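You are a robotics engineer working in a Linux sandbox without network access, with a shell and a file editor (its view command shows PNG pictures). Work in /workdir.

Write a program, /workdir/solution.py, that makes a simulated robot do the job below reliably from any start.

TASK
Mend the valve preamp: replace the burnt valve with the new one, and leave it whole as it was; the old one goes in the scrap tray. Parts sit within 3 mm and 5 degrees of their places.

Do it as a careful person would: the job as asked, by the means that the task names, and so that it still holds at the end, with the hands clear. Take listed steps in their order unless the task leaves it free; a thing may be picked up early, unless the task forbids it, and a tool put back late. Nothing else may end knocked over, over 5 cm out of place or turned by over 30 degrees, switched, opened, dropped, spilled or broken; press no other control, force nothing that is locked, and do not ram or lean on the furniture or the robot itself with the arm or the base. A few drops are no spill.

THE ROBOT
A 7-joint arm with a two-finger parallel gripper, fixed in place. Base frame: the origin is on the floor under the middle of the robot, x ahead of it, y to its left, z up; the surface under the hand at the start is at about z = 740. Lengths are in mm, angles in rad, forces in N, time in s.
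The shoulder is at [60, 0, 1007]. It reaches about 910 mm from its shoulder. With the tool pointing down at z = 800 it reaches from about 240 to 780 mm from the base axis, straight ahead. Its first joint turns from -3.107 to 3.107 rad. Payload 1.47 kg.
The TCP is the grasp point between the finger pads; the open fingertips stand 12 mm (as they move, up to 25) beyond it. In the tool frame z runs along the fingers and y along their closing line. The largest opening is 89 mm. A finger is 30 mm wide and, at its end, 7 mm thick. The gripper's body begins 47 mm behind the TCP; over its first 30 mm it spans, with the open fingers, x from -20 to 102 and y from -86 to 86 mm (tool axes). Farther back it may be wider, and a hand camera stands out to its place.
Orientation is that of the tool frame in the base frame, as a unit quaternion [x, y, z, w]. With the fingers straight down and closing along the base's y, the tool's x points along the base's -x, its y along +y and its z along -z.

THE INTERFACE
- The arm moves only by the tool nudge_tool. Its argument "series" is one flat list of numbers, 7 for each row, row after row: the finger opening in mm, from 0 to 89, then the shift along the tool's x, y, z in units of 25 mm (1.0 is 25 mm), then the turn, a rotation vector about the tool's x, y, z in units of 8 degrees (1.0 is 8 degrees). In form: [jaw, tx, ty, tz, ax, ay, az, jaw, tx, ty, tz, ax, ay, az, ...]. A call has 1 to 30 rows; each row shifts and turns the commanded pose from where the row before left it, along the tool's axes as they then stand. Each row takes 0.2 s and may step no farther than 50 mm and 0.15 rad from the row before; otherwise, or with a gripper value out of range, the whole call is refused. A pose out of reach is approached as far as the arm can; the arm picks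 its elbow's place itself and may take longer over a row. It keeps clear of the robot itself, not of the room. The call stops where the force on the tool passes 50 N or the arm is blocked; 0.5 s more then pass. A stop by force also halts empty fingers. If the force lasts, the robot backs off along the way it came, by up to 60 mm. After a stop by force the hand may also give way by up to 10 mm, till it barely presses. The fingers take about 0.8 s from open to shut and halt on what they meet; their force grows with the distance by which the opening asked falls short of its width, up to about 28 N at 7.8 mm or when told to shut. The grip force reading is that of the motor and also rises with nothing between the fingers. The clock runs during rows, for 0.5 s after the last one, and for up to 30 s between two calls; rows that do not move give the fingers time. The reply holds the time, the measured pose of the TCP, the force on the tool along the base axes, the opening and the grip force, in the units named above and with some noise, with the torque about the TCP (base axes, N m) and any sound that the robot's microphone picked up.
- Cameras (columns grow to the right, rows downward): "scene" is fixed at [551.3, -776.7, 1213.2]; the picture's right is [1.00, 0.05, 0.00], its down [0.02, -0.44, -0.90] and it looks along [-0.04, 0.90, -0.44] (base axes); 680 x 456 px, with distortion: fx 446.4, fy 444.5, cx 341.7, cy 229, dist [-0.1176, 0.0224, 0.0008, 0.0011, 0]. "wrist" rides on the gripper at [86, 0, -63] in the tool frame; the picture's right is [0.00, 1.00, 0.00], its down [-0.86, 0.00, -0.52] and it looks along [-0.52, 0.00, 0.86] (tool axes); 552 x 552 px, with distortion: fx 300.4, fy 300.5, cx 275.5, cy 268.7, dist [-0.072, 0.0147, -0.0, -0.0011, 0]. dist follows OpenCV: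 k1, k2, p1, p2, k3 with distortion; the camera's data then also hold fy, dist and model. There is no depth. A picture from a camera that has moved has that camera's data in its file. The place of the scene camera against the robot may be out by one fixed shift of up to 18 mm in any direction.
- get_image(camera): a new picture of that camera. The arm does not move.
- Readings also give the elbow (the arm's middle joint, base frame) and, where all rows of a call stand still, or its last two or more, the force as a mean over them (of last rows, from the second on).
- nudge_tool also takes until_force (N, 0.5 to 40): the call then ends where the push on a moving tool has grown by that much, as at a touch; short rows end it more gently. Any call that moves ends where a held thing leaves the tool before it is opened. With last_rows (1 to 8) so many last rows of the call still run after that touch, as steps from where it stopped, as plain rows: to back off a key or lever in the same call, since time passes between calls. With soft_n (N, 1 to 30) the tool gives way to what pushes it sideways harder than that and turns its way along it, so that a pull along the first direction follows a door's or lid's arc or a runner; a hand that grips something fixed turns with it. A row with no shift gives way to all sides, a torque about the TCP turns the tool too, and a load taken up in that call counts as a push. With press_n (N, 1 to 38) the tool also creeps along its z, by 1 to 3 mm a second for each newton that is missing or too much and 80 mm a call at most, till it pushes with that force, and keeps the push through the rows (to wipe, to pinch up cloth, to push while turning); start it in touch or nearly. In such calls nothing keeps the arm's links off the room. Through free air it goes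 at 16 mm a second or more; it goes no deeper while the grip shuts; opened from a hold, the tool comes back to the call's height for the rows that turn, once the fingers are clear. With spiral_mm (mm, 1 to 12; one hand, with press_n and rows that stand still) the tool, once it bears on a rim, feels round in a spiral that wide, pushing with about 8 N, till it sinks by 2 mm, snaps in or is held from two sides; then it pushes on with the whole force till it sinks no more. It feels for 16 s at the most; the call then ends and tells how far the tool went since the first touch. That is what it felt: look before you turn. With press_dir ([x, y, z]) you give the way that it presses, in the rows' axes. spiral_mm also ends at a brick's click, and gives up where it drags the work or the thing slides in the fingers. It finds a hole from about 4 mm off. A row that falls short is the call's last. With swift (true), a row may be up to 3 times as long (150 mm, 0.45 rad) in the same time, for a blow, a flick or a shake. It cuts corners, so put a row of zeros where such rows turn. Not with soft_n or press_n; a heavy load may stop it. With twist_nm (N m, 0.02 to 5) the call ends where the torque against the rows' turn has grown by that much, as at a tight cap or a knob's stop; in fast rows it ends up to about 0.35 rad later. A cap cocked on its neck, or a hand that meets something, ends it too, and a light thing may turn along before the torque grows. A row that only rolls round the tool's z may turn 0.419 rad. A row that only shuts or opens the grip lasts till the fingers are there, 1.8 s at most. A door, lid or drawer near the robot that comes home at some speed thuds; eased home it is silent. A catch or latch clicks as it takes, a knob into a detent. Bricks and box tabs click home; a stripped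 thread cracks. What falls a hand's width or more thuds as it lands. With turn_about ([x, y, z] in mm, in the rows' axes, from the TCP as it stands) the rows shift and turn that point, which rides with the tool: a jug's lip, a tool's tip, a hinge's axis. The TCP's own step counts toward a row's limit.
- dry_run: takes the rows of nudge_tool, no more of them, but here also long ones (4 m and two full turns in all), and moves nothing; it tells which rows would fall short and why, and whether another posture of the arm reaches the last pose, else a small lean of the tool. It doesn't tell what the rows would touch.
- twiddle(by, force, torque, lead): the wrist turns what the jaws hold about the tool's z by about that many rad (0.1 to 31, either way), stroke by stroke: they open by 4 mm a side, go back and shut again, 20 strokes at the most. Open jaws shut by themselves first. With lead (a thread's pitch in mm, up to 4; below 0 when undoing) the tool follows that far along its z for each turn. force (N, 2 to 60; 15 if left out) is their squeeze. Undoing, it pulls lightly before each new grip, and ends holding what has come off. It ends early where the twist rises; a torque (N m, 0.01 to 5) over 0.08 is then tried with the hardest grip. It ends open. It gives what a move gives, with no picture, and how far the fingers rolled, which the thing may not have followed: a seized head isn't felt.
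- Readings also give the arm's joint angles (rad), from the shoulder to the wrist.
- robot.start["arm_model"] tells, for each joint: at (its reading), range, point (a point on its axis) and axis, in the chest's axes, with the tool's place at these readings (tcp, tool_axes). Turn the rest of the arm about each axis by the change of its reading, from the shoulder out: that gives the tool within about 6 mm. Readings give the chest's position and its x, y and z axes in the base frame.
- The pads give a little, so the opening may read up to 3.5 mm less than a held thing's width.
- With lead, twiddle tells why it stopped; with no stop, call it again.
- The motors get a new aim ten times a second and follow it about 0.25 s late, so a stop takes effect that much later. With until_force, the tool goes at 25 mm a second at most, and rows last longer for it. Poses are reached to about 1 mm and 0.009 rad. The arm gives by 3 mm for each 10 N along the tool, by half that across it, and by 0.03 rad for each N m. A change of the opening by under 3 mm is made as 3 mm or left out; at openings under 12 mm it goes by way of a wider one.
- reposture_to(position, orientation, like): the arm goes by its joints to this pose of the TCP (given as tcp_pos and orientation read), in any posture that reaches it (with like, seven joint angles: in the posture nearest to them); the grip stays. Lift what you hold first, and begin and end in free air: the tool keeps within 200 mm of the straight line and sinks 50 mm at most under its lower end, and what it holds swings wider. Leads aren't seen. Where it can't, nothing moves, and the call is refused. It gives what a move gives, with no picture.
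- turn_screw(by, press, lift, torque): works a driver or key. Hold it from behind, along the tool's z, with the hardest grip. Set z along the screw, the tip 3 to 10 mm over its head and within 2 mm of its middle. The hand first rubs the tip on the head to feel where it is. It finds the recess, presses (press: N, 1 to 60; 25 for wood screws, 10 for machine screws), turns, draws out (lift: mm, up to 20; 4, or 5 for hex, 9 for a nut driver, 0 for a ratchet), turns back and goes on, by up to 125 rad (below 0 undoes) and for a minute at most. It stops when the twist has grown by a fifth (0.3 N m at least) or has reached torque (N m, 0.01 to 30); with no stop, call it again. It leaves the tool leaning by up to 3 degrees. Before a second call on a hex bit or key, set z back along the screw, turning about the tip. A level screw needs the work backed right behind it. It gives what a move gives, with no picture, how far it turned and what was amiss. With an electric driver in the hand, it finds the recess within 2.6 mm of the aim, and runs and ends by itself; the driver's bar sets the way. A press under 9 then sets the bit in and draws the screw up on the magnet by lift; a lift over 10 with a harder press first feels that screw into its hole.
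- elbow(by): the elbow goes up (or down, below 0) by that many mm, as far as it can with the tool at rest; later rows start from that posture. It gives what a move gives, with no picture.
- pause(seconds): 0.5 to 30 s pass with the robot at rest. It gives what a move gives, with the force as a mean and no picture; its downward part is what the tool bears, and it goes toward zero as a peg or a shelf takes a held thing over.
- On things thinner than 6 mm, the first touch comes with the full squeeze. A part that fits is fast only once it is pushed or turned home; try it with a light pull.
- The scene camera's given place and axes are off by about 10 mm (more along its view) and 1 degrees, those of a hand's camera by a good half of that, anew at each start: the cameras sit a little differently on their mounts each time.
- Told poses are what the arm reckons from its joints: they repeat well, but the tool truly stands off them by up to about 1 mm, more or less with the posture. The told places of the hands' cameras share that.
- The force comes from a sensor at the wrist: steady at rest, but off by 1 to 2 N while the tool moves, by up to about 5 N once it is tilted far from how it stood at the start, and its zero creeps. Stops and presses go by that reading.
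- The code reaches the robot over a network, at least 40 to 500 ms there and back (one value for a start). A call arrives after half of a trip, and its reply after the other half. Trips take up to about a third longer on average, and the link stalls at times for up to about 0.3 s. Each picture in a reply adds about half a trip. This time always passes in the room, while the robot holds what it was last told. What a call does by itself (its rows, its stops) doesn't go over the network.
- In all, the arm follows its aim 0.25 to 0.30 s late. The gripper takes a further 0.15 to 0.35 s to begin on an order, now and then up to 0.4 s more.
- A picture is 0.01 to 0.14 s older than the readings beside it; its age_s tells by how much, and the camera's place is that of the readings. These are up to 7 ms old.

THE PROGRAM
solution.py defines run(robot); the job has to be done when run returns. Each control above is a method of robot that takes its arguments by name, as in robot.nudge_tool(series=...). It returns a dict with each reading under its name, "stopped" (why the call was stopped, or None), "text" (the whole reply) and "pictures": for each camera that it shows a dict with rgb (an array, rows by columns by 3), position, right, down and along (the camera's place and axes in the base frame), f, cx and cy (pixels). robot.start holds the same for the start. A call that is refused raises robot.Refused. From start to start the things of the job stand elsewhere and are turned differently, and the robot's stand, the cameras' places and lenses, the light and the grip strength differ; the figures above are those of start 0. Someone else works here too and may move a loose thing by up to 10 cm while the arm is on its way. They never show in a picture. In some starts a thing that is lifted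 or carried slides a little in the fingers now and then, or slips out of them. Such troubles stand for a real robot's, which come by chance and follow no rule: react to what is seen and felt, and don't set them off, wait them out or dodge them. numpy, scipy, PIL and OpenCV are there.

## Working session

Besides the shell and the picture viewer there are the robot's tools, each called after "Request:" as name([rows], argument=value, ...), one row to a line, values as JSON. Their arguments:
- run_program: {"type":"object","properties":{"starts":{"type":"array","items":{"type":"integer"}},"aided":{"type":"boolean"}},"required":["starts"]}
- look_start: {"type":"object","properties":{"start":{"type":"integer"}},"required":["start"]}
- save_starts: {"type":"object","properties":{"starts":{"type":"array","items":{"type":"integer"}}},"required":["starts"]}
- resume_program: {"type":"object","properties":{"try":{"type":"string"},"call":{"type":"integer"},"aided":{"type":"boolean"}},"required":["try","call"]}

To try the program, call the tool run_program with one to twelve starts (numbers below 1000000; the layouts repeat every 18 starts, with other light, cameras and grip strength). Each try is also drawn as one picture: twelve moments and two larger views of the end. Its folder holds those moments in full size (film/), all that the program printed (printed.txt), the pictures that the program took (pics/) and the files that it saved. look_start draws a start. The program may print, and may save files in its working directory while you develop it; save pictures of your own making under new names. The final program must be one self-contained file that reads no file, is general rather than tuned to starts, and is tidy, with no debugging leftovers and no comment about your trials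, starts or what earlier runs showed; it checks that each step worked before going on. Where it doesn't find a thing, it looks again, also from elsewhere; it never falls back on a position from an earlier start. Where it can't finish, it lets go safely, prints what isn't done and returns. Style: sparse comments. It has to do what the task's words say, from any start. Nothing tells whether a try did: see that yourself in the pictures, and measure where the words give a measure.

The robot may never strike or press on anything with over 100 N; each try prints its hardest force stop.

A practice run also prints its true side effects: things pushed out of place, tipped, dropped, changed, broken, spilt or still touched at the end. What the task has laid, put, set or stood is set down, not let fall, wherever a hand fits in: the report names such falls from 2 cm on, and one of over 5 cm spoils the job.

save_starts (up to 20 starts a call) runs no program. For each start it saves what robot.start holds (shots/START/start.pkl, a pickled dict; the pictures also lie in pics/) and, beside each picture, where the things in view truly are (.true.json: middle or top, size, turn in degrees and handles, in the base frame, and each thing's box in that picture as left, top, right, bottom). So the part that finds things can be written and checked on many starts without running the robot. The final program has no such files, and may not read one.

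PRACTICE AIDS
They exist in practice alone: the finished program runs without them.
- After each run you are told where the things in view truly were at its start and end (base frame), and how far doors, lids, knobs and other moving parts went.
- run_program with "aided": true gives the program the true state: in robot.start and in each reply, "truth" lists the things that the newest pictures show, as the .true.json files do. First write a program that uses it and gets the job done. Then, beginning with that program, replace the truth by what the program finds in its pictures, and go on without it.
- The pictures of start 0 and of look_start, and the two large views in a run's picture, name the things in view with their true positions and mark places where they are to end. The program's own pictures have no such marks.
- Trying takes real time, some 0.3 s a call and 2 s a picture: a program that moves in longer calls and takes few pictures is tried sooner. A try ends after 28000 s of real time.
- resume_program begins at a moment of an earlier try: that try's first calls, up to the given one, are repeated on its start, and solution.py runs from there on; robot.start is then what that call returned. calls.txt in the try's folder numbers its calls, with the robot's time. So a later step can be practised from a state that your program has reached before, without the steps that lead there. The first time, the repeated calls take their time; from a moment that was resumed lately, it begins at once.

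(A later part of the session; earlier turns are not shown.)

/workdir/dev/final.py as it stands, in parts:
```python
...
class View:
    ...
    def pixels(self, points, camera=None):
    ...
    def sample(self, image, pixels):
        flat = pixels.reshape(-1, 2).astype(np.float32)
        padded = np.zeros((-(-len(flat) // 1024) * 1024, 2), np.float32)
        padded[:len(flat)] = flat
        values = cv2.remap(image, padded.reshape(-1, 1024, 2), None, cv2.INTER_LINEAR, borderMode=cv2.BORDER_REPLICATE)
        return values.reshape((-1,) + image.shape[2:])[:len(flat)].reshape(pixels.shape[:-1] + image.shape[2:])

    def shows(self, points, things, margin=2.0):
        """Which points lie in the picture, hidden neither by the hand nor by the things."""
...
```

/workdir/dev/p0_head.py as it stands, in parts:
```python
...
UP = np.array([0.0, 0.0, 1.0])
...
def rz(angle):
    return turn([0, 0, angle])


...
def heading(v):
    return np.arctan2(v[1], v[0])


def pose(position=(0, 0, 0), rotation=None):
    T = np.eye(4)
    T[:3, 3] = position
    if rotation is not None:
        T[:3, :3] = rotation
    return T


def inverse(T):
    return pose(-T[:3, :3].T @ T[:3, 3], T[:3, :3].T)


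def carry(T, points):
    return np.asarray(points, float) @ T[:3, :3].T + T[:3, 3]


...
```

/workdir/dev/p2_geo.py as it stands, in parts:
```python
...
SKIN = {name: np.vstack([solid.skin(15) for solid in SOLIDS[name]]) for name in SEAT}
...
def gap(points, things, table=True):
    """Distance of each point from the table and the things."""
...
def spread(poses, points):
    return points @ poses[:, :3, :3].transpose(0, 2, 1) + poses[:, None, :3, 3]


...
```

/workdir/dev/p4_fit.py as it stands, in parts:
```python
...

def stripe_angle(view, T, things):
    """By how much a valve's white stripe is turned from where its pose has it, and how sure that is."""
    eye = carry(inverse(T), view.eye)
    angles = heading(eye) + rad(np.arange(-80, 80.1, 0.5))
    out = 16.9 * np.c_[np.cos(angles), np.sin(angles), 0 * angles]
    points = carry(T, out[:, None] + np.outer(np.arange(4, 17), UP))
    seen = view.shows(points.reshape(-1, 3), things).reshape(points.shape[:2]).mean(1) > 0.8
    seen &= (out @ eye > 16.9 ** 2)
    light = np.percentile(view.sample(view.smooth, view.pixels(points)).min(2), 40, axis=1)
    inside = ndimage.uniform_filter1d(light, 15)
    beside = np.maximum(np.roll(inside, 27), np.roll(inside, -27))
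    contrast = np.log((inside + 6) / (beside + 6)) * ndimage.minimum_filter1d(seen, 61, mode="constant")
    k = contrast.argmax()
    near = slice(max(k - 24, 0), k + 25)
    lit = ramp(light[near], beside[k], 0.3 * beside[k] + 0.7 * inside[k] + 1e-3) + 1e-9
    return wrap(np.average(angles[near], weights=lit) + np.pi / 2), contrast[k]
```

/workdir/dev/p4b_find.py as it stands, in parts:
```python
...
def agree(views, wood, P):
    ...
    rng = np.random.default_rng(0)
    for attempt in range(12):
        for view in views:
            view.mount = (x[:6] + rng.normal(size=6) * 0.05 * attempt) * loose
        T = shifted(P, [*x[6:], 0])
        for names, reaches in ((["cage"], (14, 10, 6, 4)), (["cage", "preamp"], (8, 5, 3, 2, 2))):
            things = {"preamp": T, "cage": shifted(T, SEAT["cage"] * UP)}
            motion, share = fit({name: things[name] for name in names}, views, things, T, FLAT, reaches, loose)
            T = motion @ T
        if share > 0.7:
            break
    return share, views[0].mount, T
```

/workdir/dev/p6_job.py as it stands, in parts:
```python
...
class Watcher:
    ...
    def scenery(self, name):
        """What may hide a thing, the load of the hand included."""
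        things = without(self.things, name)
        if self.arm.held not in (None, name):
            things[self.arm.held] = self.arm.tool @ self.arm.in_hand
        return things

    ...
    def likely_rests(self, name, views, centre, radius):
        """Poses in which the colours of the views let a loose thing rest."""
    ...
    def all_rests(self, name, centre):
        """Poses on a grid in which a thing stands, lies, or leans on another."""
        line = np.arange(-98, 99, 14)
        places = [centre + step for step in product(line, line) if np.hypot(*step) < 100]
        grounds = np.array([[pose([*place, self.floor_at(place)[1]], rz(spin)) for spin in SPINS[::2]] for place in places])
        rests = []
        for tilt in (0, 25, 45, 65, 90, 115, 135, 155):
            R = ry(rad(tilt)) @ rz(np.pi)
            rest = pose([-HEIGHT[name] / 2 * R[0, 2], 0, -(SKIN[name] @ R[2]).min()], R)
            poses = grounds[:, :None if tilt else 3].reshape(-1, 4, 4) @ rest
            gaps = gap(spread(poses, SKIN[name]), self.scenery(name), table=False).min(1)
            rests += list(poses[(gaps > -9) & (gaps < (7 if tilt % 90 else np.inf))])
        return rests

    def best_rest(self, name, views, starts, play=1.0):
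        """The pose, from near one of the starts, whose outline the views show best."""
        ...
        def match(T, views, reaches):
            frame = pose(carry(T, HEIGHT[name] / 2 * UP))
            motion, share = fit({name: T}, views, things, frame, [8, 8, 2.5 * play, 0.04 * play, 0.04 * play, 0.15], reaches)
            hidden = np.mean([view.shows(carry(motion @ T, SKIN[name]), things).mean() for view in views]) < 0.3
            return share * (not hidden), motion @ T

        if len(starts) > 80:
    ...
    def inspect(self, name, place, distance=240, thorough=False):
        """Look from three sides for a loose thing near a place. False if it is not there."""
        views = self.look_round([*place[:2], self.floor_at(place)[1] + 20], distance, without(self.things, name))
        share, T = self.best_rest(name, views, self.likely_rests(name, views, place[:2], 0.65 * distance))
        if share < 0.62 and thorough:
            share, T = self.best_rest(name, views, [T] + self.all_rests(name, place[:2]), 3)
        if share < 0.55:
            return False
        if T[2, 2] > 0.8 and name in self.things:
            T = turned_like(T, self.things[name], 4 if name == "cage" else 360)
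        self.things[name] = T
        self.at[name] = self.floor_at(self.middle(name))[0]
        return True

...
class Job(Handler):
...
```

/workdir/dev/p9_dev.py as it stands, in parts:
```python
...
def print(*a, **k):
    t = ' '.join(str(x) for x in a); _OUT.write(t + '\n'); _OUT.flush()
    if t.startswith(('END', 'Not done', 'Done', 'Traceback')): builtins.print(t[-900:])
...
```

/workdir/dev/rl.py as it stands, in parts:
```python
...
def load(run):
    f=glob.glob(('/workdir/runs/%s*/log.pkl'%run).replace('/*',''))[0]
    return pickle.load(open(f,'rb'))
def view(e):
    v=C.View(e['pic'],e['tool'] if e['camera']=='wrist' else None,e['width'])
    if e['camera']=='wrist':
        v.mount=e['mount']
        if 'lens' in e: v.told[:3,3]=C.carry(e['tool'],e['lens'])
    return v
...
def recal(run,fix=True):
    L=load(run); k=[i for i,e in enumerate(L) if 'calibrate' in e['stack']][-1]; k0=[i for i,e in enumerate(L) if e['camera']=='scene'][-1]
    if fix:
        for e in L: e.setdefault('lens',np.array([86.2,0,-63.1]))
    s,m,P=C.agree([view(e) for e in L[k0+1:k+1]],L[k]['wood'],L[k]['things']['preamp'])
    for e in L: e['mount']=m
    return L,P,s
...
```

```bash
cd /workdir; sed -n 361,700p dev/p6_job.py; cat dev/p9_dev.py
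```

```text
            if len(ok):
                q[ok], awkward = self.arm.kin.solve([shifted(T, height * UP) for T in unique[ok]], q[ok])
                fingers, rest = self.arm.clearance(q[ok], OPENING[name], things)
                cost[ok] += np.where((fingers < 1.5) | (rest < 7), np.inf,
                                     0.2 * awkward + ramp(rest, 30, 7) + 0.5 * ramp(fingers, 10, 2))
        return cost[back.ravel()]

    def lift_for(self, name, where):
        return CATCHES[name][0] + 28 if where in ("preamp", "holder") else 45

    def plan(self, name, holds, where, targets):
        """The best grasp and target. targets(grasp) lists poses of the thing with their costs."""
        arm = self.arm
        if arm.held == name:
            holds = [(inverse(arm.in_hand), 0.0)]
        else:
            costs = self.rate(np.array([self.things[name] @ G for G, _ in holds]), name, self.things,
                              self.lift_for(name, self.at[name]))
            holds = [(G, cost + extra) for (G, extra), cost in zip(holds, costs) if np.isfinite(cost)]
        options = [(G, T, cost + extra) for G, cost in holds for T, extra in targets(G)]
        if options:
            costs = self.rate(np.array([T @ G for G, T, _ in options]), name, without(self.things, name),
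                              self.lift_for(name, where)) + [cost for _, _, cost in options]
            if np.isfinite(costs.min()):
                return options[costs.argmin()][:2]
        raise NoWay(f"the hand cannot take the {name} to the {where}")

    def pick(self, name, grasp):
        arm, where = self.arm, self.at[name]
        arm.grip(OPENING[name])
        arm.travel(shifted(self.things[name] @ grasp, 40 * UP))
        mark = where if where in self.things else name
        if not self.confirm(mark, arm.picture()):
            was = self.things[name]
            self.locate(name)
            if np.abs(carry(was, 50 * np.eye(3)) - carry(self.things[name], 50 * np.eye(3))).max() > 5:
                raise Trouble(f"the {name} was not where it had been")
            arm.travel(shifted(self.things[name] @ grasp, 40 * UP))
        goal = self.things[name] @ grasp
        arm.settle(shifted(goal, 30 * UP), 1.0)
        arm.expect(arm.line(goal, 6, until_force=8))
        arm.settle(goal, 0.7)
        arm.grip(0)
        if abs(arm.width - WIDTH[name]) > 4:
            raise Trouble(f"the fingers did not close on the {name}")
        arm.held = name
        arm.in_hand = arm.as_taken = centred(inverse(arm.tool) @ self.things.pop(name), name)
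        self.at[name] = "hand"
        self.fast.discard(name)
        arm.expect(arm.line(shifted(arm.aim, 16 * UP), 2.5))
        arm.expect(arm.line(shifted(arm.aim, (self.lift_for(name, where) - 16) * UP), 12))

    def hover(self, name, where, target):
        """Carry the load over its target and check both. Returns the target as seen from there."""
        arm, was = self.arm, self.things.get(where)
        above = shifted(target @ inverse(arm.in_hand), self.lift_for(name, where) * UP)
        arm.travel(above)
        view = arm.picture()
        self.follow(view)
        if was is None:
            return target
        if not self.confirm(where, view):
            self.relocate(where)
            if apart(was, self.things[where]) > 5:
                raise Trouble(f"the {where} was not where it had been")
            arm.travel(above)
        return self.things[where] @ inverse(was) @ target

    def gauge(self, target):
        """Touch a valve down beside its hole, to feel how far it stands out of the hand."""
        arm = self.arm
        over = target @ inverse(arm.in_hand)
        over[2, 3] = arm.aim[2, 3]
        arm.line(shifted(over, 15 * unit(over[:3, 1] * [1, 1, 0])), 10)
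        touched = arm.line(shifted(arm.aim, -50 * UP), 3, until_force=3)
        arm.check_load()
        if not touched:
            raise Trouble(f"nothing bears the {arm.held}")
        poses = [arm.tool @ in_hand for in_hand in (arm.in_hand, arm.as_taken)]
        errors = [target[2, 3] - carry(T, -PINS * UP)[2] for T in poses]
        k = np.abs(errors).argmin()
        arm.in_hand = inverse(arm.tool) @ shifted(poses[k], errors[k] * UP)
        arm.line(shifted(arm.aim, 6 * UP))
        arm.line(shifted(target @ inverse(arm.in_hand), (PINS + 6) * UP), 10)
        self.follow(arm.picture(), gauged=True)

    def lower(self, target, catches, force):
        """Lower the load by touch. Where it catches on a rim, look again and feel round for the way in."""
        arm = self.arm
        offsets = [radius * rz(2 * np.pi * k / n)[:, 0] for radius, n in ((0, 1), (1.3, 6), (2.6, 12)) for k in range(n)]
        stages = [catch + 5 for catch in catches] + [-7] if catches else [9, -14]
        tries, gauged = 0, PINS in catches

        def goal(height):
            return shifted(target @ inverse(arm.in_hand), height * UP + offsets[tries])

        def above():
            return arm.tool[2, 3] - goal(0)[2, 3]

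        if gauged:
            self.gauge(target)
        arm.settle(goal(max(above(), stages[0])))
        while True:
            height = next(h for h in stages if h < above() - 2 or h < 0)
            stopped = arm.line(shifted(arm.aim, (height - above()) * UP), 2 if height < 0 else 4, until_force=force)
            arm.check_load()
            if not stopped and height < 0:
                raise Trouble(f"nothing bears the {arm.held}")
            if not stopped:
                arm.settle(goal(height))
            elif above() < (4 if catches else 9):
                return
            elif catches and tries + 1 < len(offsets) and above() < catches[0] + (4 if gauged else 25):
                arm.line(shifted(arm.aim, 4 * UP))
                was = arm.in_hand
                if tries % 3 == 0:
                    self.follow(arm.picture(), gauged)
                corner = [[30, 0, 0], [0, 30, 0]]
                slid = np.abs(carry(was, corner) - carry(arm.in_hand, corner)).max() > 1.5
                tries += 0 if slid and not tries else 1
                arm.settle(goal(above()))
            else:
                raise Trouble(f"the {arm.held} does not go down")

    def release(self, where, T):
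        """Let go of the load, which now rests in a pose, and see that it stays."""
        arm, name = self.arm, self.arm.held
        self.things[name], self.at[name] = T, where
        self.stripe_known = False
        arm.held = None
        arm.grip(OPENING[name])
        arm.expect(arm.line(shifted(arm.aim, 60 * UP), 15))
        if not self.confirm(name, arm.picture()):
            self.locate(name)

    def transfer(self, name, holds, where, targets):
        grasp, target = self.plan(name, holds, where, targets)
        if self.arm.held != name:
            self.pick(name, grasp)
            _, target = self.plan(name, None, where, targets)
        target = self.hover(name, where, target)
        self.arm.sounds = ""
        self.lower(target, CATCHES[name] if where in ("preamp", "holder") else (), 7 if where == "preamp" else 4)
        self.release(where, target)


# ---------------------------------------------------------------- the job

class Job(Handler):
    def stand(self, name, where, stands):
        """Stand a thing in one of these poses. If it lies so that the hand cannot, lay it more handily first."""
        holds = standing_holds(name, STEEP) if self.upright(name) else lying_holds(name, ASLANT)
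        try:
            self.transfer(name, holds, where, lambda G: stands)
        except NoWay:
            if self.upright(name):
                raise
            holds = lying_holds(name, ASLANT, (0,))
            costs = self.rate([T @ G for G, _ in holds for T, _ in stands], name, without(self.things, name), 45)
            self.lay_handy(name, [(G, cost + extra) for (G, extra), cost in zip(holds, costs.reshape(len(holds), -1).min(1))])

    def lay_handy(self, name, later):
        """Lay a thing on the table where the hand can take it by one of the later holds."""
        grounds = [(pose(place, rz(spin)), cost) for place, cost in self.spots(HEIGHT[name] * 0.8, name) for spin in SPINS[::3]]
        costs = self.rate([ground @ LYING[name] @ G for ground, _ in grounds for G, _ in later], name,
                          without(self.things, name), 45)
        costs = (costs.reshape(len(grounds), -1) + [cost for _, cost in later]).min(1) + [cost for _, cost in grounds]
        best = [k for k in np.argsort(costs)[:16] if np.isfinite(costs[k])]
        rolls = (0,) if name == "cage" else (0, 10, -10, 20, -20)
        self.transfer(name, lying_holds(name, ACROSS, rolls, (0, -20)), "table", lambda G: [
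            (laid(name, grounds[k][0], G, roll), costs[k] + abs(roll)) for k in best for roll in (0, heading(-G[:3, 2]))])

    def park(self, name):
        """Stand the cage or the can on the table."""
        spins = (0, 0.8, -0.8) if self.upright(name) else wrap(SPINS[::2])
        self.stand(name, "table", [(pose(place, rz(spin) @ self.things["preamp"][:3, :3]), cost + 0.3 * abs(spin))
                                   for place, cost in self.spots(70 if name == "cage" else 45, name) for spin in spins])

    def in_holder(self, spin):
        return pose(self.things["holder"][:3, 3] + FLOORS["holder"] * UP, rz(spin))

    def stand_up(self, name):
        """Stand the new valve in the holder, where the hand can take it from above."""
        outward = self.bearing(self.things["holder"][:3, 3])
        self.stand(name, "holder", [(self.in_holder(spin), 0.8 * np.sin(spin - outward)) for spin in SPINS])

    def scrap(self, name):
        holds = standing_holds(name, ASLANT, 11) if self.upright(name) else lying_holds(name, ASLANT + ACROSS)
        self.transfer(name, holds, "tray", lambda G: [
            (laid(name, self.things["tray"] @ pose(FLOORS["tray"] * UP, rz(spin)), G, roll), abs(np.sin(spin)) + 6 * abs(roll))
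            for spin in SPINS for roll in (0, 0.17, -0.17)])

    def find_stripe(self, name):
        """Read the new valve's stripe. If it faces where the hand cannot look, turn the valve in the holder."""
        self.read_stripe()
        if not self.stripe_known:
            now = heading(self.things[name][:3, 0])
            self.transfer(name, standing_holds(name, STEEP + ASLANT[2:]), "holder", lambda G: [
                (self.in_holder(now + spin), -2 * spin) for spin in rad([30, 45, 60, 90, 120])])

    def put_in(self, name):
        self.transfer(name, standing_holds(name, STEEP), "preamp", lambda G: [(self.seat(name), 0)])

    def seated(self, name):
        """Whether a part stands on its seat, the right way round."""
        if self.at[name] != "preamp":
            return False
        off = inverse(self.seat(name)) @ self.things[name]
        return (np.hypot(*off[:2, 3]) < 4 and off[2, 3] < 4.5
                and abs(heading(off[:3, 0])) < rad(2.5 if "valve" in name else 8) and off[2, 2] > np.cos(rad(4)))

    def push_home(self, name):
        """Push on top of a seated part with the fingertips till it snaps in. If it does not, put it in anew."""
        arm = self.arm
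        opening = 20.0 if name == "can" else 0.0
        top = self.seat(name)[:3, 3] + (HEIGHT[name] + finger_length(opening)) * UP
        poses = np.array([pose(top, rz(spin) @ DOWN) for spin in SPINS])
        swing = [np.linalg.norm(turn_of(T[:3, :3].T @ arm.aim[:3, :3])) for T in poses]
        goal = poses[np.argmin(self.rate(poses, name, without(self.things, name), 40) + swing)]
        arm.travel(shifted(goal, 25 * UP))
        arm.grip(opening)
        arm.settle(shifted(goal, 8 * UP), 0.7)
        for force in (3, 22, 26, 30):
            if force > 3 and "snap" in arm.sounds:
                break
            arm.line(shifted(arm.aim, -22 * UP), 2 if force == 3 else 1, until_force=force)
        arm.line(shifted(arm.aim, 8 * UP), 3)
        arm.line(shifted(arm.aim, 35 * UP), 15)
        if "snap" in arm.sounds:
            self.fast.add(name)
            self.things[name] = self.seat(name)
        else:
            self.put_in(name)

    def next_step(self):
        """The step that is due, and the thing that it deals with."""
        at, new = self.at, "new valve"
        new_stands = self.upright(new) and at[new] in ("holder", "preamp")
        if at["old valve"] != "tray":
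            if not new_stands:
                return self.stand_up, new
            for name in ("cage", "can"):
                if at[name] != "table":
                    return self.park, name
            return self.scrap, "old valve"
        for name in (new, "can", "cage"):
            if name in self.fast:
                continue
            if name == new and not self.stripe_known:
                return (self.find_stripe if new_stands else self.stand_up), name
            if at[name] != "hand" and not self.upright(name):
                return self.park, name
            return (self.push_home if self.seated(name) else self.put_in), name
        return None, None

    def set_aside(self, name):
        """Put the load down in a safe place."""
        self.stripe_known = False
        if name == "new valve":
            self.stand_up(name)
        elif name == "old valve":
            self.lay_handy(name, lying_holds(name, ASLANT, (0,)))
        else:
            self.park(name)

    def recover(self, name, again):
        """Get the hand clear and take stock. A load that gives trouble again is put down, to be taken anew."""
        arm = self.arm
        if arm.held and arm.width < WIDTH[name] - 6:
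            self.things[name] = arm.tool @ arm.in_hand
            self.at[name] = self.floor_at(self.middle(name))[0]
            arm.held = None
        if not arm.held:
            arm.grip(OPENING[name])
        arm.line(shifted(arm.aim, 60 * UP), 10, until_force=15)
        if not arm.held:
            self.locate(name)
        elif again:
            self.set_aside(name)

    def work(self):
        for offset in (0, 0.2, -0.2):
            try:
                self.survey(offset)
                break
            except Trouble:
                self.arm.line(shifted(self.arm.aim, max(0, TABLE + 330 - self.arm.aim[2, 3]) * UP))
        else:
            raise Trouble("not all of the things were found")
        troubles, in_a_row, name = 0, 0, None
        for _ in range(MOST_STEPS):
            try:
                if in_a_row:
                    self.recover(name, in_a_row > 1)
                step, name = self.next_step()
                if step is None:
                    return
                step(name)
                in_a_row = 0
            except Trouble as trouble:
                troubles, in_a_row = troubles + (8 if isinstance(trouble, Lost) else 1), in_a_row + 1
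                if troubles > MOST_TROUBLES:
                    raise
        raise Trouble("too many steps were needed")

    def withdraw(self):
        """Leave the hand empty and clear of the work."""
        arm = self.arm
        if arm.held:
            with suppress(Trouble):
                self.set_aside(arm.held)
        if arm.held:
            arm.line(pose([*arm.aim[:2, 3], TABLE], arm.aim[:3, :3]), 4, until_force=4)
            arm.grip(OPENING[arm.held])
        arm.line(shifted(arm.aim, 80 * UP), 20, until_force=15)

    def undone(self):
        left = [] if self.at["old valve"] == "tray" else ["the burnt valve is not in the scrap tray"]
        return left + [f"the {name} is not in its place" for name in ("new valve", "can", "cage") if name not in self.fast]


def run(robot):
    job = Job(robot)
    try:
        job.work()
    except (Trouble, robot.Refused) as trouble:
        print(f"Not done: {'; '.join(job.undone())} ({trouble}).")
    job.withdraw()


# ---- development wrapper
import pickle, time, traceback
np.set_printoptions(precision=1, suppress=True, linewidth=220)
import builtins
_OUT = open('log.txt', 'w')
def print(*a, **k):
    t = ' '.join(str(x) for x in a); _OUT.write(t + '\n'); _OUT.flush()
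    if t.startswith(('END', 'Not done', 'Done', 'Traceback')): builtins.print(t[-900:])
LOG = []; TRUTH = {}; _run = run; STATE = {}
TN = {'cage':'guard cage','can':'shield can','old valve':'burnt valve','new valve':'new valve','holder':'valve holder','tray':'scrap tray'}
def brief(T): return '%s yaw %.1f tilt %.1f' % (T[:3,3], np.degrees(heading(T[:3,0])), np.degrees(np.arccos(np.clip(T[2,2],-1,1))))
class Spy:
    def __init__(s, robot): s.r = robot; s.n = 0
    def __getattr__(s, k):
        f = getattr(s.r, k)
        if not callable(f) or k == 'Refused': return f
        def call(**kw):
            o = f(**kw); s.n += 1
            for t in o.get('truth') or []: TRUTH[t['name']] = t
            job = STATE.get('job')
            if k == 'get_image' and job:
                a = job.arm
                LOG.append(dict(n=s.n, pic=o['pictures'][kw['camera']], camera=kw['camera'], tool=a.tool, width=a.width, truth=o.get('truth'), mount=a.mount.copy(), things={k: v.copy() for k, v in job.things.items()},
                                lens=a.told_lens[:3,3], as_taken=a.as_taken, held=a.held, in_hand=a.in_hand, at=dict(job.at), fast=set(job.fast), wood=job.wood, stack=[f.name for f in traceback.extract_stack()[-12:]]))
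                print('      [%d] picture #%d' % (s.n, len(LOG) - 1))
            elif o.get('stopped') or o.get('heard'):
                print('      [%d] %s %s F %s w %s heard %s | %s' % (s.n, k, np.array(o['tcp_pos']), np.array(o['force']), o['width'], o.get('heard'), (o['stopped'] or '').replace('the force on the tool changed by as much as was asked','touch')[:50]))
            return o
        return call
def watch(cls, name, after=None):
    f = getattr(cls, name)
    def g(self, *a, **k):
        head = '%s(%s)' % (name, ','.join(x for x in a if isinstance(x, str)))
        if after is None: print('== %s t=%.0f call %d' % (head, STATE['job'].arm.reply['time'], STATE['spy'].n))
        STATE['mark'] = len(STATE.setdefault('shares', [])); t0 = time.process_time(); before = dict(STATE['job'].things); ih = STATE['job'].arm.in_hand
        try: r = f(self, *a, **k)
        except Trouble as e:
            print('   !! %s: %s' % (head, e)); raise
        if after: print('   %s %s [%.1fs]' % (head, after(self, a, r, before, ih), time.process_time() - t0))
        return r
    setattr(cls, name, g)
_fit = fit
def fit(*a, **k):
    r = _fit(*a, **k); STATE.setdefault('shares', []).append(r[1]); return r
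_sa = stripe_angle
def stripe_angle(*a):
    r = _sa(*a); print('   stripe %.1f contrast %.2f' % (np.degrees(r[0]), r[1])); return r
def tdesc(n):
    t = TRUTH.get(TN.get(n)); return '' if not t else ' | truth %s yaw %s tilt %s' % (t.get('centre') or t.get('top'), t.get('yaw'), t.get('tilt'))
def ihd(s, a, r, b, ih):
    n = s.arm.held; d = inverse(ih) @ s.arm.in_hand; T = s.arm.tool @ s.arm.in_hand
    return 'best %.2f (first %.2f) moved %s rot %s middle %s%s' % (max(STATE['shares'][STATE['mark']:]), STATE['shares'][STATE['mark']], d[:3,3], np.degrees(turn_of(d[:3,:3])), carry(T, {'cage':61,'can':43}.get(n,26)*UP), tdesc(n))
for n in ('survey','park','scrap','stand_up','lay_handy','find_stripe','put_in','push_home','locate','relocate','hunt','pick','lower','recover','set_aside','withdraw'):
    if hasattr(Job, n): watch(Job, n)
watch(Job, 'calibrate', lambda s,a,r,b,ih: 'share %.2f mount %s %s preamp %s%s' % (STATE['shares'][-1], s.arm.mount[:3], np.degrees(s.arm.mount[3:]), brief(s.things['preamp']), tdesc('cage')))
watch(Job, 'search', lambda s,a,r,b,ih: '%.2f %.2f %s %.0f' % (r[0], r[1], r[2][:2,3], np.degrees(heading(r[2][:3,0]))) + tdesc(a[0]))
watch(Job, 'best_rest', lambda s,a,r,b,ih: 'starts %d share %.2f %s middle %s' % (len(a[2]), r[0], brief(r[1]), carry(r[1], {'cage':61,'can':43}.get(a[0],26)*UP)) + tdesc(a[0]))
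watch(Job, 'confirm', lambda s,a,r,b,ih: '%s share %.2f moved %s %.1f' % (r, max(STATE['shares'][STATE['mark']:]), (s.things[a[0]] - b[a[0]])[:3,3], np.degrees(turn_of(s.things[a[0]][:3,:3] @ b[a[0]][:3,:3].T)[2])))
watch(Job, 'follow', ihd); watch(Job, 'gauge', ihd)
watch(Job, 'plan', lambda s,a,r,b,ih: 'tilt %.0f spin %.0f target %s' % (np.degrees(np.arctan2(-r[0][2,0], -r[0][2,2])), np.degrees(heading(np.cross(UP, r[0][:3,1]))), brief(r[1])))
watch(Job, 'release', lambda s,a,r,b,ih: ' '.join('%s %s' % (n, brief(T)) for n, T in s.things.items() if n not in b))
import os
CASE = int(os.getcwd().split('start')[-1]) // 1000
DROPS = {1: ('pick','new valve',1,0), 2: ('hover','new valve',1,0), 3: ('pick','cage',1,0), 4: ('pick','can',1,0), 5: ('pick','old valve',1,0), 6: ('hover','new valve','preamp',0),
         7: ('hover','can',1,40), 8: ('hover','cage',1,50), 9: ('hover','old valve',1,0), 10: ('pick','new valve','holder',0), 11: ('hover','can','preamp',0), 12: ('hover','cage','preamp',0)}
if CASE in DROPS:
    _m, _n, _w, _t = DROPS[CASE]; _f = getattr(Job, _m)
    def _drop(self, name, *a):
        where = self.at[name] if _m == 'pick' else a[0]; r = _f(self, name, *a); arm = self.arm
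        if name == _n and _w in (1, where) and not STATE.get('dropped'):
            STATE['dropped'] = True; print('INJECT drop', name)
            if _t: arm.line(arm.aim @ pose(rotation=rx(rad(_t))))
            arm.grip(arm.width + 14); arm.grip(0)
        return r
    setattr(Job, _m, _drop)
_init = Job.__init__
def init(self, robot): _init(self, robot); STATE['job'] = self
Job.__init__ = init
def run(robot):
    STATE['spy'] = Spy(robot)
    try: _run(STATE['spy'])
    except Exception: print('Traceback ' + traceback.format_exc()[-500:])
    finally:
        pickle.dump(LOG, open('log.pkl', 'wb')); print('END t=%.0f calls %d pics %d cpu %.0f' % (STATE['job'].arm.reply['time'], STATE['spy'].n, len(LOG), time.process_time()))
```

```bash
cd /workdir; cat dev/t37.py; echo ----; cat dev/t36.py; echo ----; cat dev/rl.py; cat dev/sum.sh; cat dev/build.sh
```

```text
from rl import *
import time, multiprocessing as mp, os
ST=pickle.load(open('/workdir/shots/0/start.pkl','rb'))
class R: start=ST
def one(d):
    run=os.path.basename(d)+'/'; L,P,s=recal(run); n='new valve'
    idx=[i for i,e in enumerate(L) if 'hunt' in e['stack'] and 'inspect' in e['stack']][:3]; e=L[idx[0]]
    t=next(t for t in e['truth'] if t['name']==n)
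    job=C.Job(R); job.things.update(e['things']); job.wood=e['wood']; job.at=e['at']; V=[view(L[i]) for i in idx]
    st=job.likely_rests(n,V,np.array(t['centre'][:2]),156); s,T=job.best_rest(n,V,st); err=C.carry(T,26*C.UP)-t['centre']
    flip=[C.pose(C.carry(T,(26+k)*C.UP))@C.pose(rotation=C.rz(np.pi))@C.pose(-C.carry(T,26*C.UP))@T for k in (-10,-5,0,5,10)]
    s2,_=job.best_rest(n,V,flip)
    im=overlay(V[0],{n:T},centre=t['centre'],half=70,sc=3)
    return '%s %.2f flip %.2f %s'%(run[4:-1],s,s2,err.round(0)),s,im
with mp.Pool(2) as p: res=p.map(one,sorted(glob.glob('/workdir/runs/02[012]_*')))
res.sort(key=lambda r:r[1]); print(' | '.join(r[0] for r in res)); sheet([r[2] for r in res[:4]],4)
----
from rl import *
import time, multiprocessing as mp
ST=pickle.load(open('/workdir/shots/0/start.pkl','rb'))
class R: start=ST
def one(a):
    run,n=a; L=load(run); idx=[i for i,e in enumerate(L) if 'recover' in e['stack'] and 'inspect' in e['stack']][:3]; e=L[idx[0]]
    job=C.Job(R); job.things.update(e['things']); job.wood=e['wood']; job.at=e['at']; t=time.time()
    st=job.all_rests(n,job.middle(n)[:2]); s,T=job.best_rest(n,[view(L[i]) for i in idx],st,3)
    return run,len(st),s,C.carry(T,{'can':43.5}.get(n,26)*C.UP),np.degrees(np.arccos(T[2,2])),T[:3,0],time.time()-t
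with mp.Pool(2) as p:
    for r in p.map(one,[('022_start6006/','new valve'),('022_start7007/','can')]): print(r)
----
"""tools for logs of real runs"""
import sys,glob,pickle,importlib
sys.path.insert(0,'/workdir/dev')
import numpy as np, cv2
np.set_printoptions(precision=2,suppress=True,linewidth=200)
import final as C
def load(run):
    f=glob.glob(('/workdir/runs/%s*/log.pkl'%run).replace('/*',''))[0]
    return pickle.load(open(f,'rb'))
def view(e):
    v=C.View(e['pic'],e['tool'] if e['camera']=='wrist' else None,e['width'])
    if e['camera']=='wrist':
        v.mount=e['mount']
        if 'lens' in e: v.told[:3,3]=C.carry(e['tool'],e['lens'])
    return v
def overlay(v,parts,things={},centre=None,half=120,sc=2,colour=(0,255,0),im=None):
    if im is None: im=cv2.resize(v.rgb[...,::-1].astype(np.uint8),None,fx=sc,fy=sc,interpolation=cv2.INTER_CUBIC)
    around={**things,**{n:T for n,T in parts.items() if n in C.SOLIDS}}
    for n,T in parts.items():
        rows=C.visible_outline(v,n,T,around)
        for u in v.pixels(C.carry(T,rows[:,:3])):
            cv2.circle(im,tuple(np.round(((u+0.5)*sc-0.5)*16).astype(int)),16,colour,-1,cv2.LINE_AA,4)
    if centre is not None:
        c=np.clip(v.pixels(np.array(centre,float)),half,v.size-half).astype(int)
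        im=im[int((c[1]-half)*sc):int((c[1]+half)*sc),int((c[0]-half)*sc):int((c[0]+half)*sc)]
    return im
def sheet(ims,cols,out='/workdir/m.png'):
    h=max(i.shape[0] for i in ims); w=max(i.shape[1] for i in ims)
    ims=[cv2.copyMakeBorder(i,0,h-i.shape[0],0,w-i.shape[1],0) for i in ims]
    while len(ims)%cols: ims.append(np.zeros_like(ims[0]))
    cv2.imwrite(out,np.vstack([np.hstack(ims[i:i+cols]) for i in range(0,len(ims),cols)]))
def show(L,idx,cols=3,sc=1):
    ims=[]
    for i in idx:
        e=L[i]; v=view(e); parts=dict(e['things'])
        if e['held']: parts[e['held']]=e['tool']@e['in_hand']
        im=overlay(v,parts,sc=sc); cv2.putText(im,'%d %s'%(i,' '.join(s for s in e['stack'] if s not in('g','call','picture','run','<lambda>','work','look'))[-50:]),(4,16),0,0.5,(255,255,255),1); ims.append(im)
    sheet(ims,cols)
if __name__=='__main__':
    L=load(sys.argv[1]); idx=[int(a) for a in sys.argv[4:]] or range(len(L))
    show(L,idx,int(sys.argv[2]),float(sys.argv[3]))
def fit_dims(make,p0,obs,owner=lambda p:[],reaches=(8,6,4,3,2,2),prior=5.):
    p=np.array(p0,float)
    for reach in reaches:
        found=[]
        for v,T,things in obs:
            eye=C.carry(C.inverse(T),v.eye); rows=make(p,eye)
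            seen=v.shows(C.carry(T,rows[:,:3]),things)
            for s in owner(p): seen&=~s.hides(eye,rows[:,:3],-0.35)
            if seen.sum(): found.append((v,T,eye,seen,*C.trace(v,rows[seen],T,reach)))
        def res(p): return np.concatenate([((v.pixels(C.carry(T,make(p,eye)[seen][:,:3]))-uv)*ac).sum(1) for v,T,eye,seen,uv,ac,tr in found])
        tr=np.concatenate([f[-1] for f in found]); r=res(p); J=np.array([res(p+0.01*e)-r for e in np.eye(len(p))]).T/0.01
        st=np.zeros(len(p))
        for sc in reach*np.array([1,.6,.4,.3,.3]):
            w=tr/(1+((r+J@st)/sc)**2)**2
            st=-np.linalg.solve(J.T@(J*w[:,None])+np.eye(len(p))/prior**2,J.T@(w*r))
        p+=st
    r=r+J@st
    return p,round(np.mean(np.abs(r)<1),2),round(np.median(np.abs(r)),2),len(r)
def recal(run,fix=True):
    L=load(run); k=[i for i,e in enumerate(L) if 'calibrate' in e['stack']][-1]; k0=[i for i,e in enumerate(L) if e['camera']=='scene'][-1]
    if fix:
        for e in L: e.setdefault('lens',np.array([86.2,0,-63.1]))
    s,m,P=C.agree([view(e) for e in L[k0+1:k+1]],L[k]['wood'],L[k]['things']['preamp'])
    for e in L: e['mount']=m
    return L,P,s
def step_of(e): return [s for s in e['stack'] if s not in('g','call','picture','look')][-1]
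#!/bin/bash
for d in /workdir/runs/$1*; do echo "--- $(basename $d): pecks $(awk '/== lower/{n=0;f=1} f&&/touch/{n++} /release|!!/{if(f)printf "%d ",n-1;f=0}' $d/log.txt) | $(tail -1 $d/log.txt)"; grep -E '!!|False|left the|thud|crack|INJECT|find_fallen' $d/log.txt | grep -v -E '!! (park|scrap|put_in|stand_up|lay_handy|recover|plan|find_stripe|set_aside)' | cut -c1-${2:-130} | uniq | head -${3:-12}; done
#!/bin/bash
cd /workdir/dev
python3 - "$@" <<'P'
import sys
parts=['p0_head','p1_kin','p2_geo','p3_view','p4_fit','p4b_find','p5_arm','p6_job']
src='\n\n\n'.join(open(p+'.py').read().strip('\n') for p in parts)+'\n'
open('final.py','w').write(src)
open('/workdir/solution.py','w').write(src+(open('p9_dev.py').read() if 'final' not in sys.argv else ''))
P
python3 -m pyflakes final.py 2>/dev/null || python3 -m py_compile /workdir/solution.py
```

```bash
cd /workdir; export OMP_NUM_THREADS=1; rm -f m.png; dev/build.sh; cd dev; time python3 t37.py
```

```text
start29 0.57 flip 0.58 [ 0.  1. -1.] | start4004 0.61 flip 0.53 [ 0.  0. -0.] | start1001 0.69 flip 0.51 [ 1. -0. -0.] | start5005 0.70 flip 0.49 [ 1. -1.  1.] | start36 0.71 flip 0.50 [ 0.  1. -0.] | start38 0.71 flip 0.55 [-0.  0.  0.] | start36 0.72 flip 0.48 [ 0.  1. -0.] | start6006 0.72 flip 0.47 [ 1.  0. -1.] | start19 0.73 flip 0.56 [ 0. -1. -1.] | start42 0.73 flip 0.54 [-0.  0.  1.] | start32 0.73 flip 0.55 [-1. -0.  0.] | start33 0.73 flip 0.47 [ 0. -1.  0.] | start8008 0.74 flip 0.48 [-1. -0.  0.] | start2002 0.74 flip 0.58 [ 1. -0.  1.] | start38 0.75 flip 0.56 [ 0. -0. -0.] | start33 0.76 flip 0.50 [ 0. -1.  0.] | start39 0.76 flip 0.60 [ 0. -0.  0.] | start30 0.77 flip 0.55 [ 1. -0. -1.] | start28 0.78 flip 0.69 [ 1. -0.  1.] | start34 0.80 flip 0.57 [ 0. -0. -0.] | start3003 0.81 flip 0.52 [ 0. -0.  1.]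 | start40 0.81 flip 0.52 [-0. -0.  1.] | start7007 0.83 flip 0.51 [ 1. -0.  0.] | start23 0.86 flip 0.49 [ 1. -1.  1.]
real	0m37.077s
user	1m10.646s
sys	0m1.915s
```

View /workdir/m.png

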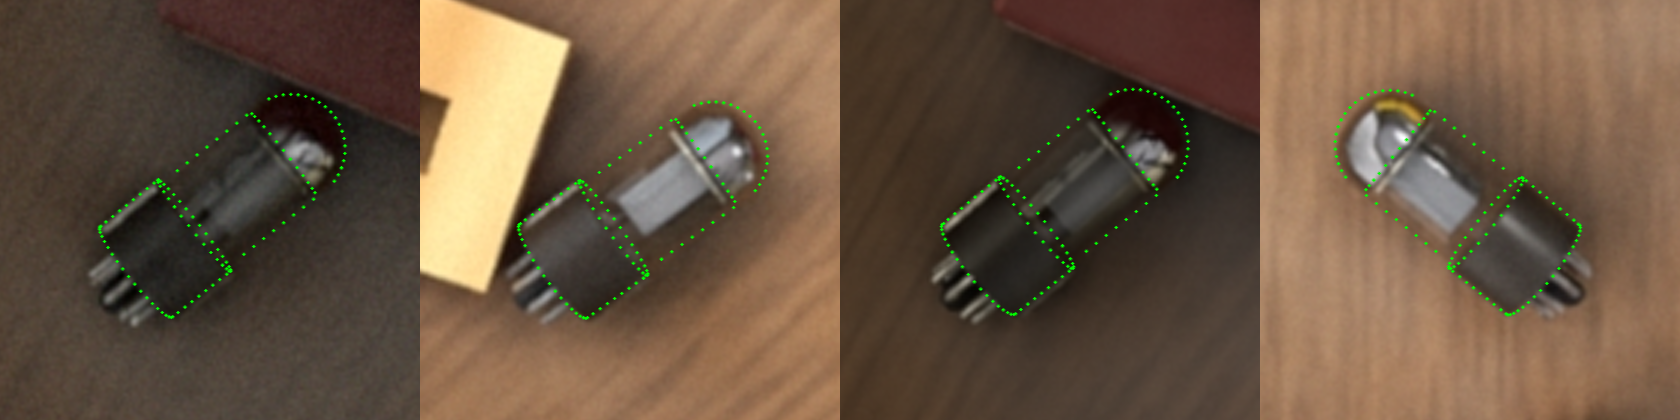

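```bash
cd /workdir/dev; export OMP_NUM_THREADS=1; cat > t38.py <<'E'
from rl import *
import time, multiprocessing as mp, os
ST=pickle.load(open('/workdir/shots/0/start.pkl','rb'))
class R: start=ST
def banding(view, T, low, high):
    angles = C.heading(C.carry(C.inverse(T), view.eye)) + np.linspace(-0.7, 0.7, 7)
    points = 15 * np.c_[np.cos(angles), np.sin(angles), 0*angles][:, None] + np.outer(np.linspace(low, high, 12), C.UP)
    return np.log(view.sample(view.smooth, view.pixels(C.carry(T, points))).mean(-1) + 6).std(1).mean()
def one(d):
    run=os.path.basename(d)+'/'; L,P,s=recal(run); n='new valve'
    idx=[i for i,e in enumerate(L) if 'hunt' in e['stack'] and 'inspect' in e['stack']][:3]; e=L[idx[0]]
    t=next(t for t in e['truth'] if t['name']==n)
    job=C.Job(R); job.things.update(e['things']); job.wood=e['wood']; job.at=e['at']; V=[view(L[i]) for i in idx]
    st=job.likely_rests(n,V,np.array(t['centre'][:2]),156); s,T=job.best_rest(n,V,st)
    flip=[C.pose(C.carry(T,(26+k)*C.UP))@C.pose(rotation=C.rz(np.pi))@C.pose(-C.carry(T,26*C.UP))@T for k in (-10,-5,0,5,10)]
    s2,T2=job.best_rest(n,V,flip)
    f=lambda T,a,b: np.mean([banding(v,T,a,b) for v in V])
    return '%s %.2f base %.2f top %.2f | flip %.2f base %.2f top %.2f'%(run[4:-1],s,f(T,3,17),f(T,42,62),s2,f(T2,3,17),f(T2,42,62))
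with mp.Pool(2) as p: print('\n'.join(p.map(one,sorted(glob.glob('/workdir/runs/02[012]_*')))))
E
python3 t38.py
```

```text
start19 0.73 base 0.04 top 0.30 | flip 0.56 base 0.09 top 0.32
start23 0.86 base 0.05 top 0.33 | flip 0.49 base 0.26 top 0.18
start28 0.78 base 0.06 top 0.30 | flip 0.69 base 0.10 top 0.28
start29 0.57 base 0.05 top 0.46 | flip 0.58 base 0.44 top 0.12
start30 0.77 base 0.03 top 0.30 | flip 0.55 base 0.14 top 0.30
start32 0.73 base 0.03 top 0.35 | flip 0.55 base 0.12 top 0.35
start33 0.73 base 0.02 top 0.30 | flip 0.47 base 0.23 top 0.27
start34 0.80 base 0.04 top 0.28 | flip 0.57 base 0.08 top 0.32
start33 0.76 base 0.02 top 0.31 | flip 0.50 base 0.13 top 0.31
start36 0.71 base 0.04 top 0.29 | flip 0.50 base 0.12 top 0.33
start38 0.75 base 0.03 top 0.39 | flip 0.56 base 0.07 top 0.30
start39 0.76 base 0.04 top 0.27 | flip 0.60 base 0.12 top 0.29
start40 0.81 base 0.03 top 0.27 | flip 0.52 base 0.08 top 0.29
start42 0.73 base 0.04 top 0.27 | flip 0.54 base 0.08 top 0.30
start1001 0.69 base 0.04 top 0.51 | flip 0.51 base 0.09 top 0.30
start2002 0.74 base 0.03 top 0.30 | flip 0.58 base 0.07 top 0.22
start3003 0.81 base 0.04 top 0.31 | flip 0.52 base 0.09 top 0.28
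start36 0.72 base 0.04 top 0.29 | flip 0.48 base 0.13 top 0.29
start38 0.71 base 0.03 top 0.40 | flip 0.55 base 0.07 top 0.28
start4004 0.61 base 0.02 top 0.23 | flip 0.53 base 0.11 top 0.29
start5005 0.70 base 0.03 top 0.23 | flip 0.49 base 0.19 top 0.17
start6006 0.72 base 0.04 top 0.24 | flip 0.47 base 0.11 top 0.25
start7007 0.83 base 0.03 top 0.30 | flip 0.51 base 0.11 top 0.27
start8008 0.74 base 0.03 top 0.25 | flip 0.48 base 0.07 top 0.29
```

```bash
cd /workdir/dev; python3 - <<'E'
import re
s=open('p4_fit.py').read()
s=s.replace('''def stripe_angle(view, T, things):''','''def banding(view, T):
    """How much the lightness changes along a valve's base, which should be plain."""
    angles = heading(carry(inverse(T), view.eye)) + np.linspace(-0.7, 0.7, 7)
    points = 15 * np.c_[np.cos(angles), np.sin(angles), 0 * angles][:, None] + np.outer(np.linspace(3, 17, 12), UP)
    return np.log(view.sample(view.smooth, view.pixels(carry(T, points))).mean(2) + 6).std(1).mean()


def stripe_angle(view, T, things):''')
open('p4_fit.py','w').write(s)
s=open('p6_job.py').read()
s=s.replace('''            hidden = np.mean([view.shows(carry(motion @ T, SKIN[name]), things).mean() for view in views]) < 0.3
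            return share * (not hidden), motion @ T
''','''            T = motion @ T
            if "valve" in name and T[2, 2] < 0.5:
                share -= 1.5 * max(0, min(banding(view, T) for view in views) - 0.04)
            hidden = np.mean([view.shows(carry(T, SKIN[name]), things).mean() for view in views]) < 0.3
            return share * (not hidden), T
''')
s=s.replace('''            gaps = gap(spread(poses, SKIN[name]), self.scenery(name), table=False).min(1)
''','''            raised = SKIN[name][carry(rest, SKIN[name])[:, 2] > 9]
            gaps = gap(spread(poses, raised), self.scenery(name), table=False).min(1)
''')
s=s.replace("if share < 0.55:\n            return False","if share < 0.52:\n            return False")
open('p6_job.py','w').write(s)
E
./build.sh; export OMP_NUM_THREADS=1; time python3 t37.py; time python3 t36.py
```

```text
start29 0.57 flip 0.51 [ 0.  1. -1.] | start4004 0.61 flip 0.47 [ 0.  0. -0.] | start1001 0.69 flip 0.48 [ 1. -0. -0.] | start5005 0.70 flip 0.45 [ 1. -1.  1.] | start36 0.71 flip 0.43 [ 0.  1. -0.] | start38 0.71 flip 0.54 [-0.  0.  0.] | start36 0.72 flip 0.40 [ 0.  1. -0.] | start6006 0.72 flip 0.46 [ 1.  0. -1.] | start19 0.73 flip 0.52 [ 0. -1. -1.] | start42 0.73 flip 0.52 [-0.  0.  1.] | start32 0.73 flip 0.51 [-1. -0.  0.] | start33 0.73 flip 0.41 [ 0. -1.  0.] | start8008 0.74 flip 0.46 [-1. -0.  0.] | start2002 0.74 flip 0.57 [ 1. -0.  1.] | start38 0.75 flip 0.56 [ 0. -0. -0.] | start33 0.76 flip 0.44 [ 0. -1.  0.] | start39 0.76 flip 0.54 [ 0. -0.  0.] | start30 0.77 flip 0.51 [ 1. -0. -1.] | start28 0.78 flip 0.65 [ 1. -0.  1.] | start34 0.80 flip 0.57 [ 0. -0. -0.] | start3003 0.81 flip 0.46 [ 0. -0.  1.] | start40 0.81 flip 0.50 [-0. -0.  1.] | start7007 0.83 flip 0.49 [ 1. -0.  0.] | start23 0.86 flip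 0.44 [ 1. -1.  1.]
('022_start6006/', 7161, np.float64(0.5905082044638789), array([ 91.32, 527.06, 778.62]), np.float64(160.76606571644973), array([-0.51, -0.8 ,  0.3 ]), 203.49470734596252)
('022_start7007/', 3433, np.float64(0.8193130740249136), array([106.64, 561.98, 786.29]), np.float64(39.062997231070185), array([-0.4 , -0.67,  0.63]), 91.18206596374512)
real	0m42.775s
user	1m18.861s
sys	0m2.272s

real	3m24.045s
user	4m51.164s
sys	0m0.456s
```

```bash
cd /workdir/dev; sed -i 's/share -= 1.5 \* max(0, min(banding(view, T) for view in views) - 0.04)/share -= 1.5 * max(0, np.median([banding(view, T) for view in views]) - 0.05)/' p6_job.py; ./build.sh; export OMP_NUM_THREADS=1; python3 t37.py | tr '|' '\n' | awk '{printf "%s/%s ", $2,$4}'; echo; time python3 sim.py 0 18 2>&1 | tail -20 | cut -c1-170
```

```text
0.57/0.46 0.61/0.46 0.69/0.47 0.70/0.41 0.71/0.41 0.71/0.52 0.72/0.36 0.72/0.34 0.73/0.50 0.73/0.51 0.73/0.43 0.73/0.39 0.74/0.44 0.74/0.54 0.75/0.53 0.76/0.42 0.76/0.50 0.77/0.38 0.77/0.63 0.80/0.53 0.81/0.45 0.81/0.46 0.83/0.41 0.86/0.40 
0 True new/45 cag/-0 can/-0 old/45 new/-0 can/-0 cag/-0 24s
1 True new/45 cag/-0 can/-0 old/62 new/-0 can/-0 cag/-0 22s
2 True new/110 new/45 cag/-0 can/-0 old/52 new/-0 can/-0 cag/-0 29s
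3 True new/110 new/45 cag/-0 can/-0 old/52 new/24 can/-0 cag/-0 17s
4 True new/45 cag/-0 can/-0 old/52 new/12 new/12 new/12 can/-0 cag/-0 22s
5 True new/90 new/45 cag/-0 can/-0 old/45 new/12 can/-0 cag/-0 27s
6 True new/52 cag/-0 can/-0 old/45 new/36 new/24 can/-0 cag/-0 24s
7 True new/45 cag/-0 can/-0 old/45 new/-0 can/-0 cag/-0 25s
8 True new/52 cag/-0 can/-0 old/62 new/52 new/24 can/-0 cag/-0 26s
9 True new/45 cag/-0 can/-0 old/45 new/-0 new/-0 can/-0 cag/-0 28s
10 True new/52 cag/-0 can/-0 old/52 new/-0 can/-0 cag/-0 22s
11 True new/110 new/45 cag/-0 can/-0 old/45 new/-0 can/-0 cag/-0 31s
12 True new/70 new/45 cag/-0 can/-0 old/52 new/52 new/24 can/-0 cag/-0 24s
13 True new/90 new/45 cag/-0 can/-0 old/72 new/12 new/12 can/-0 cag/-0 29s
14 True new/-90 new/45 cag/-0 can/-0 old/45 new/12 can/-0 cag/-0 31s
15 True new/-110 new/45 cag/-0 can/-0 old/52 new/36 can/-0 cag/-0 22s
16 True new/110 new/45 cag/-0 can/-0 old/52 new/-0 can/-0 cag/-0 28s
17 True new/45 cag/-0 can/-0 old/45 new/12 new/12 new/12 can/-0 cag/-0 28s
18 / 18
real	3m59.030s
user	7m22.474s
sys	0m9.502s
```

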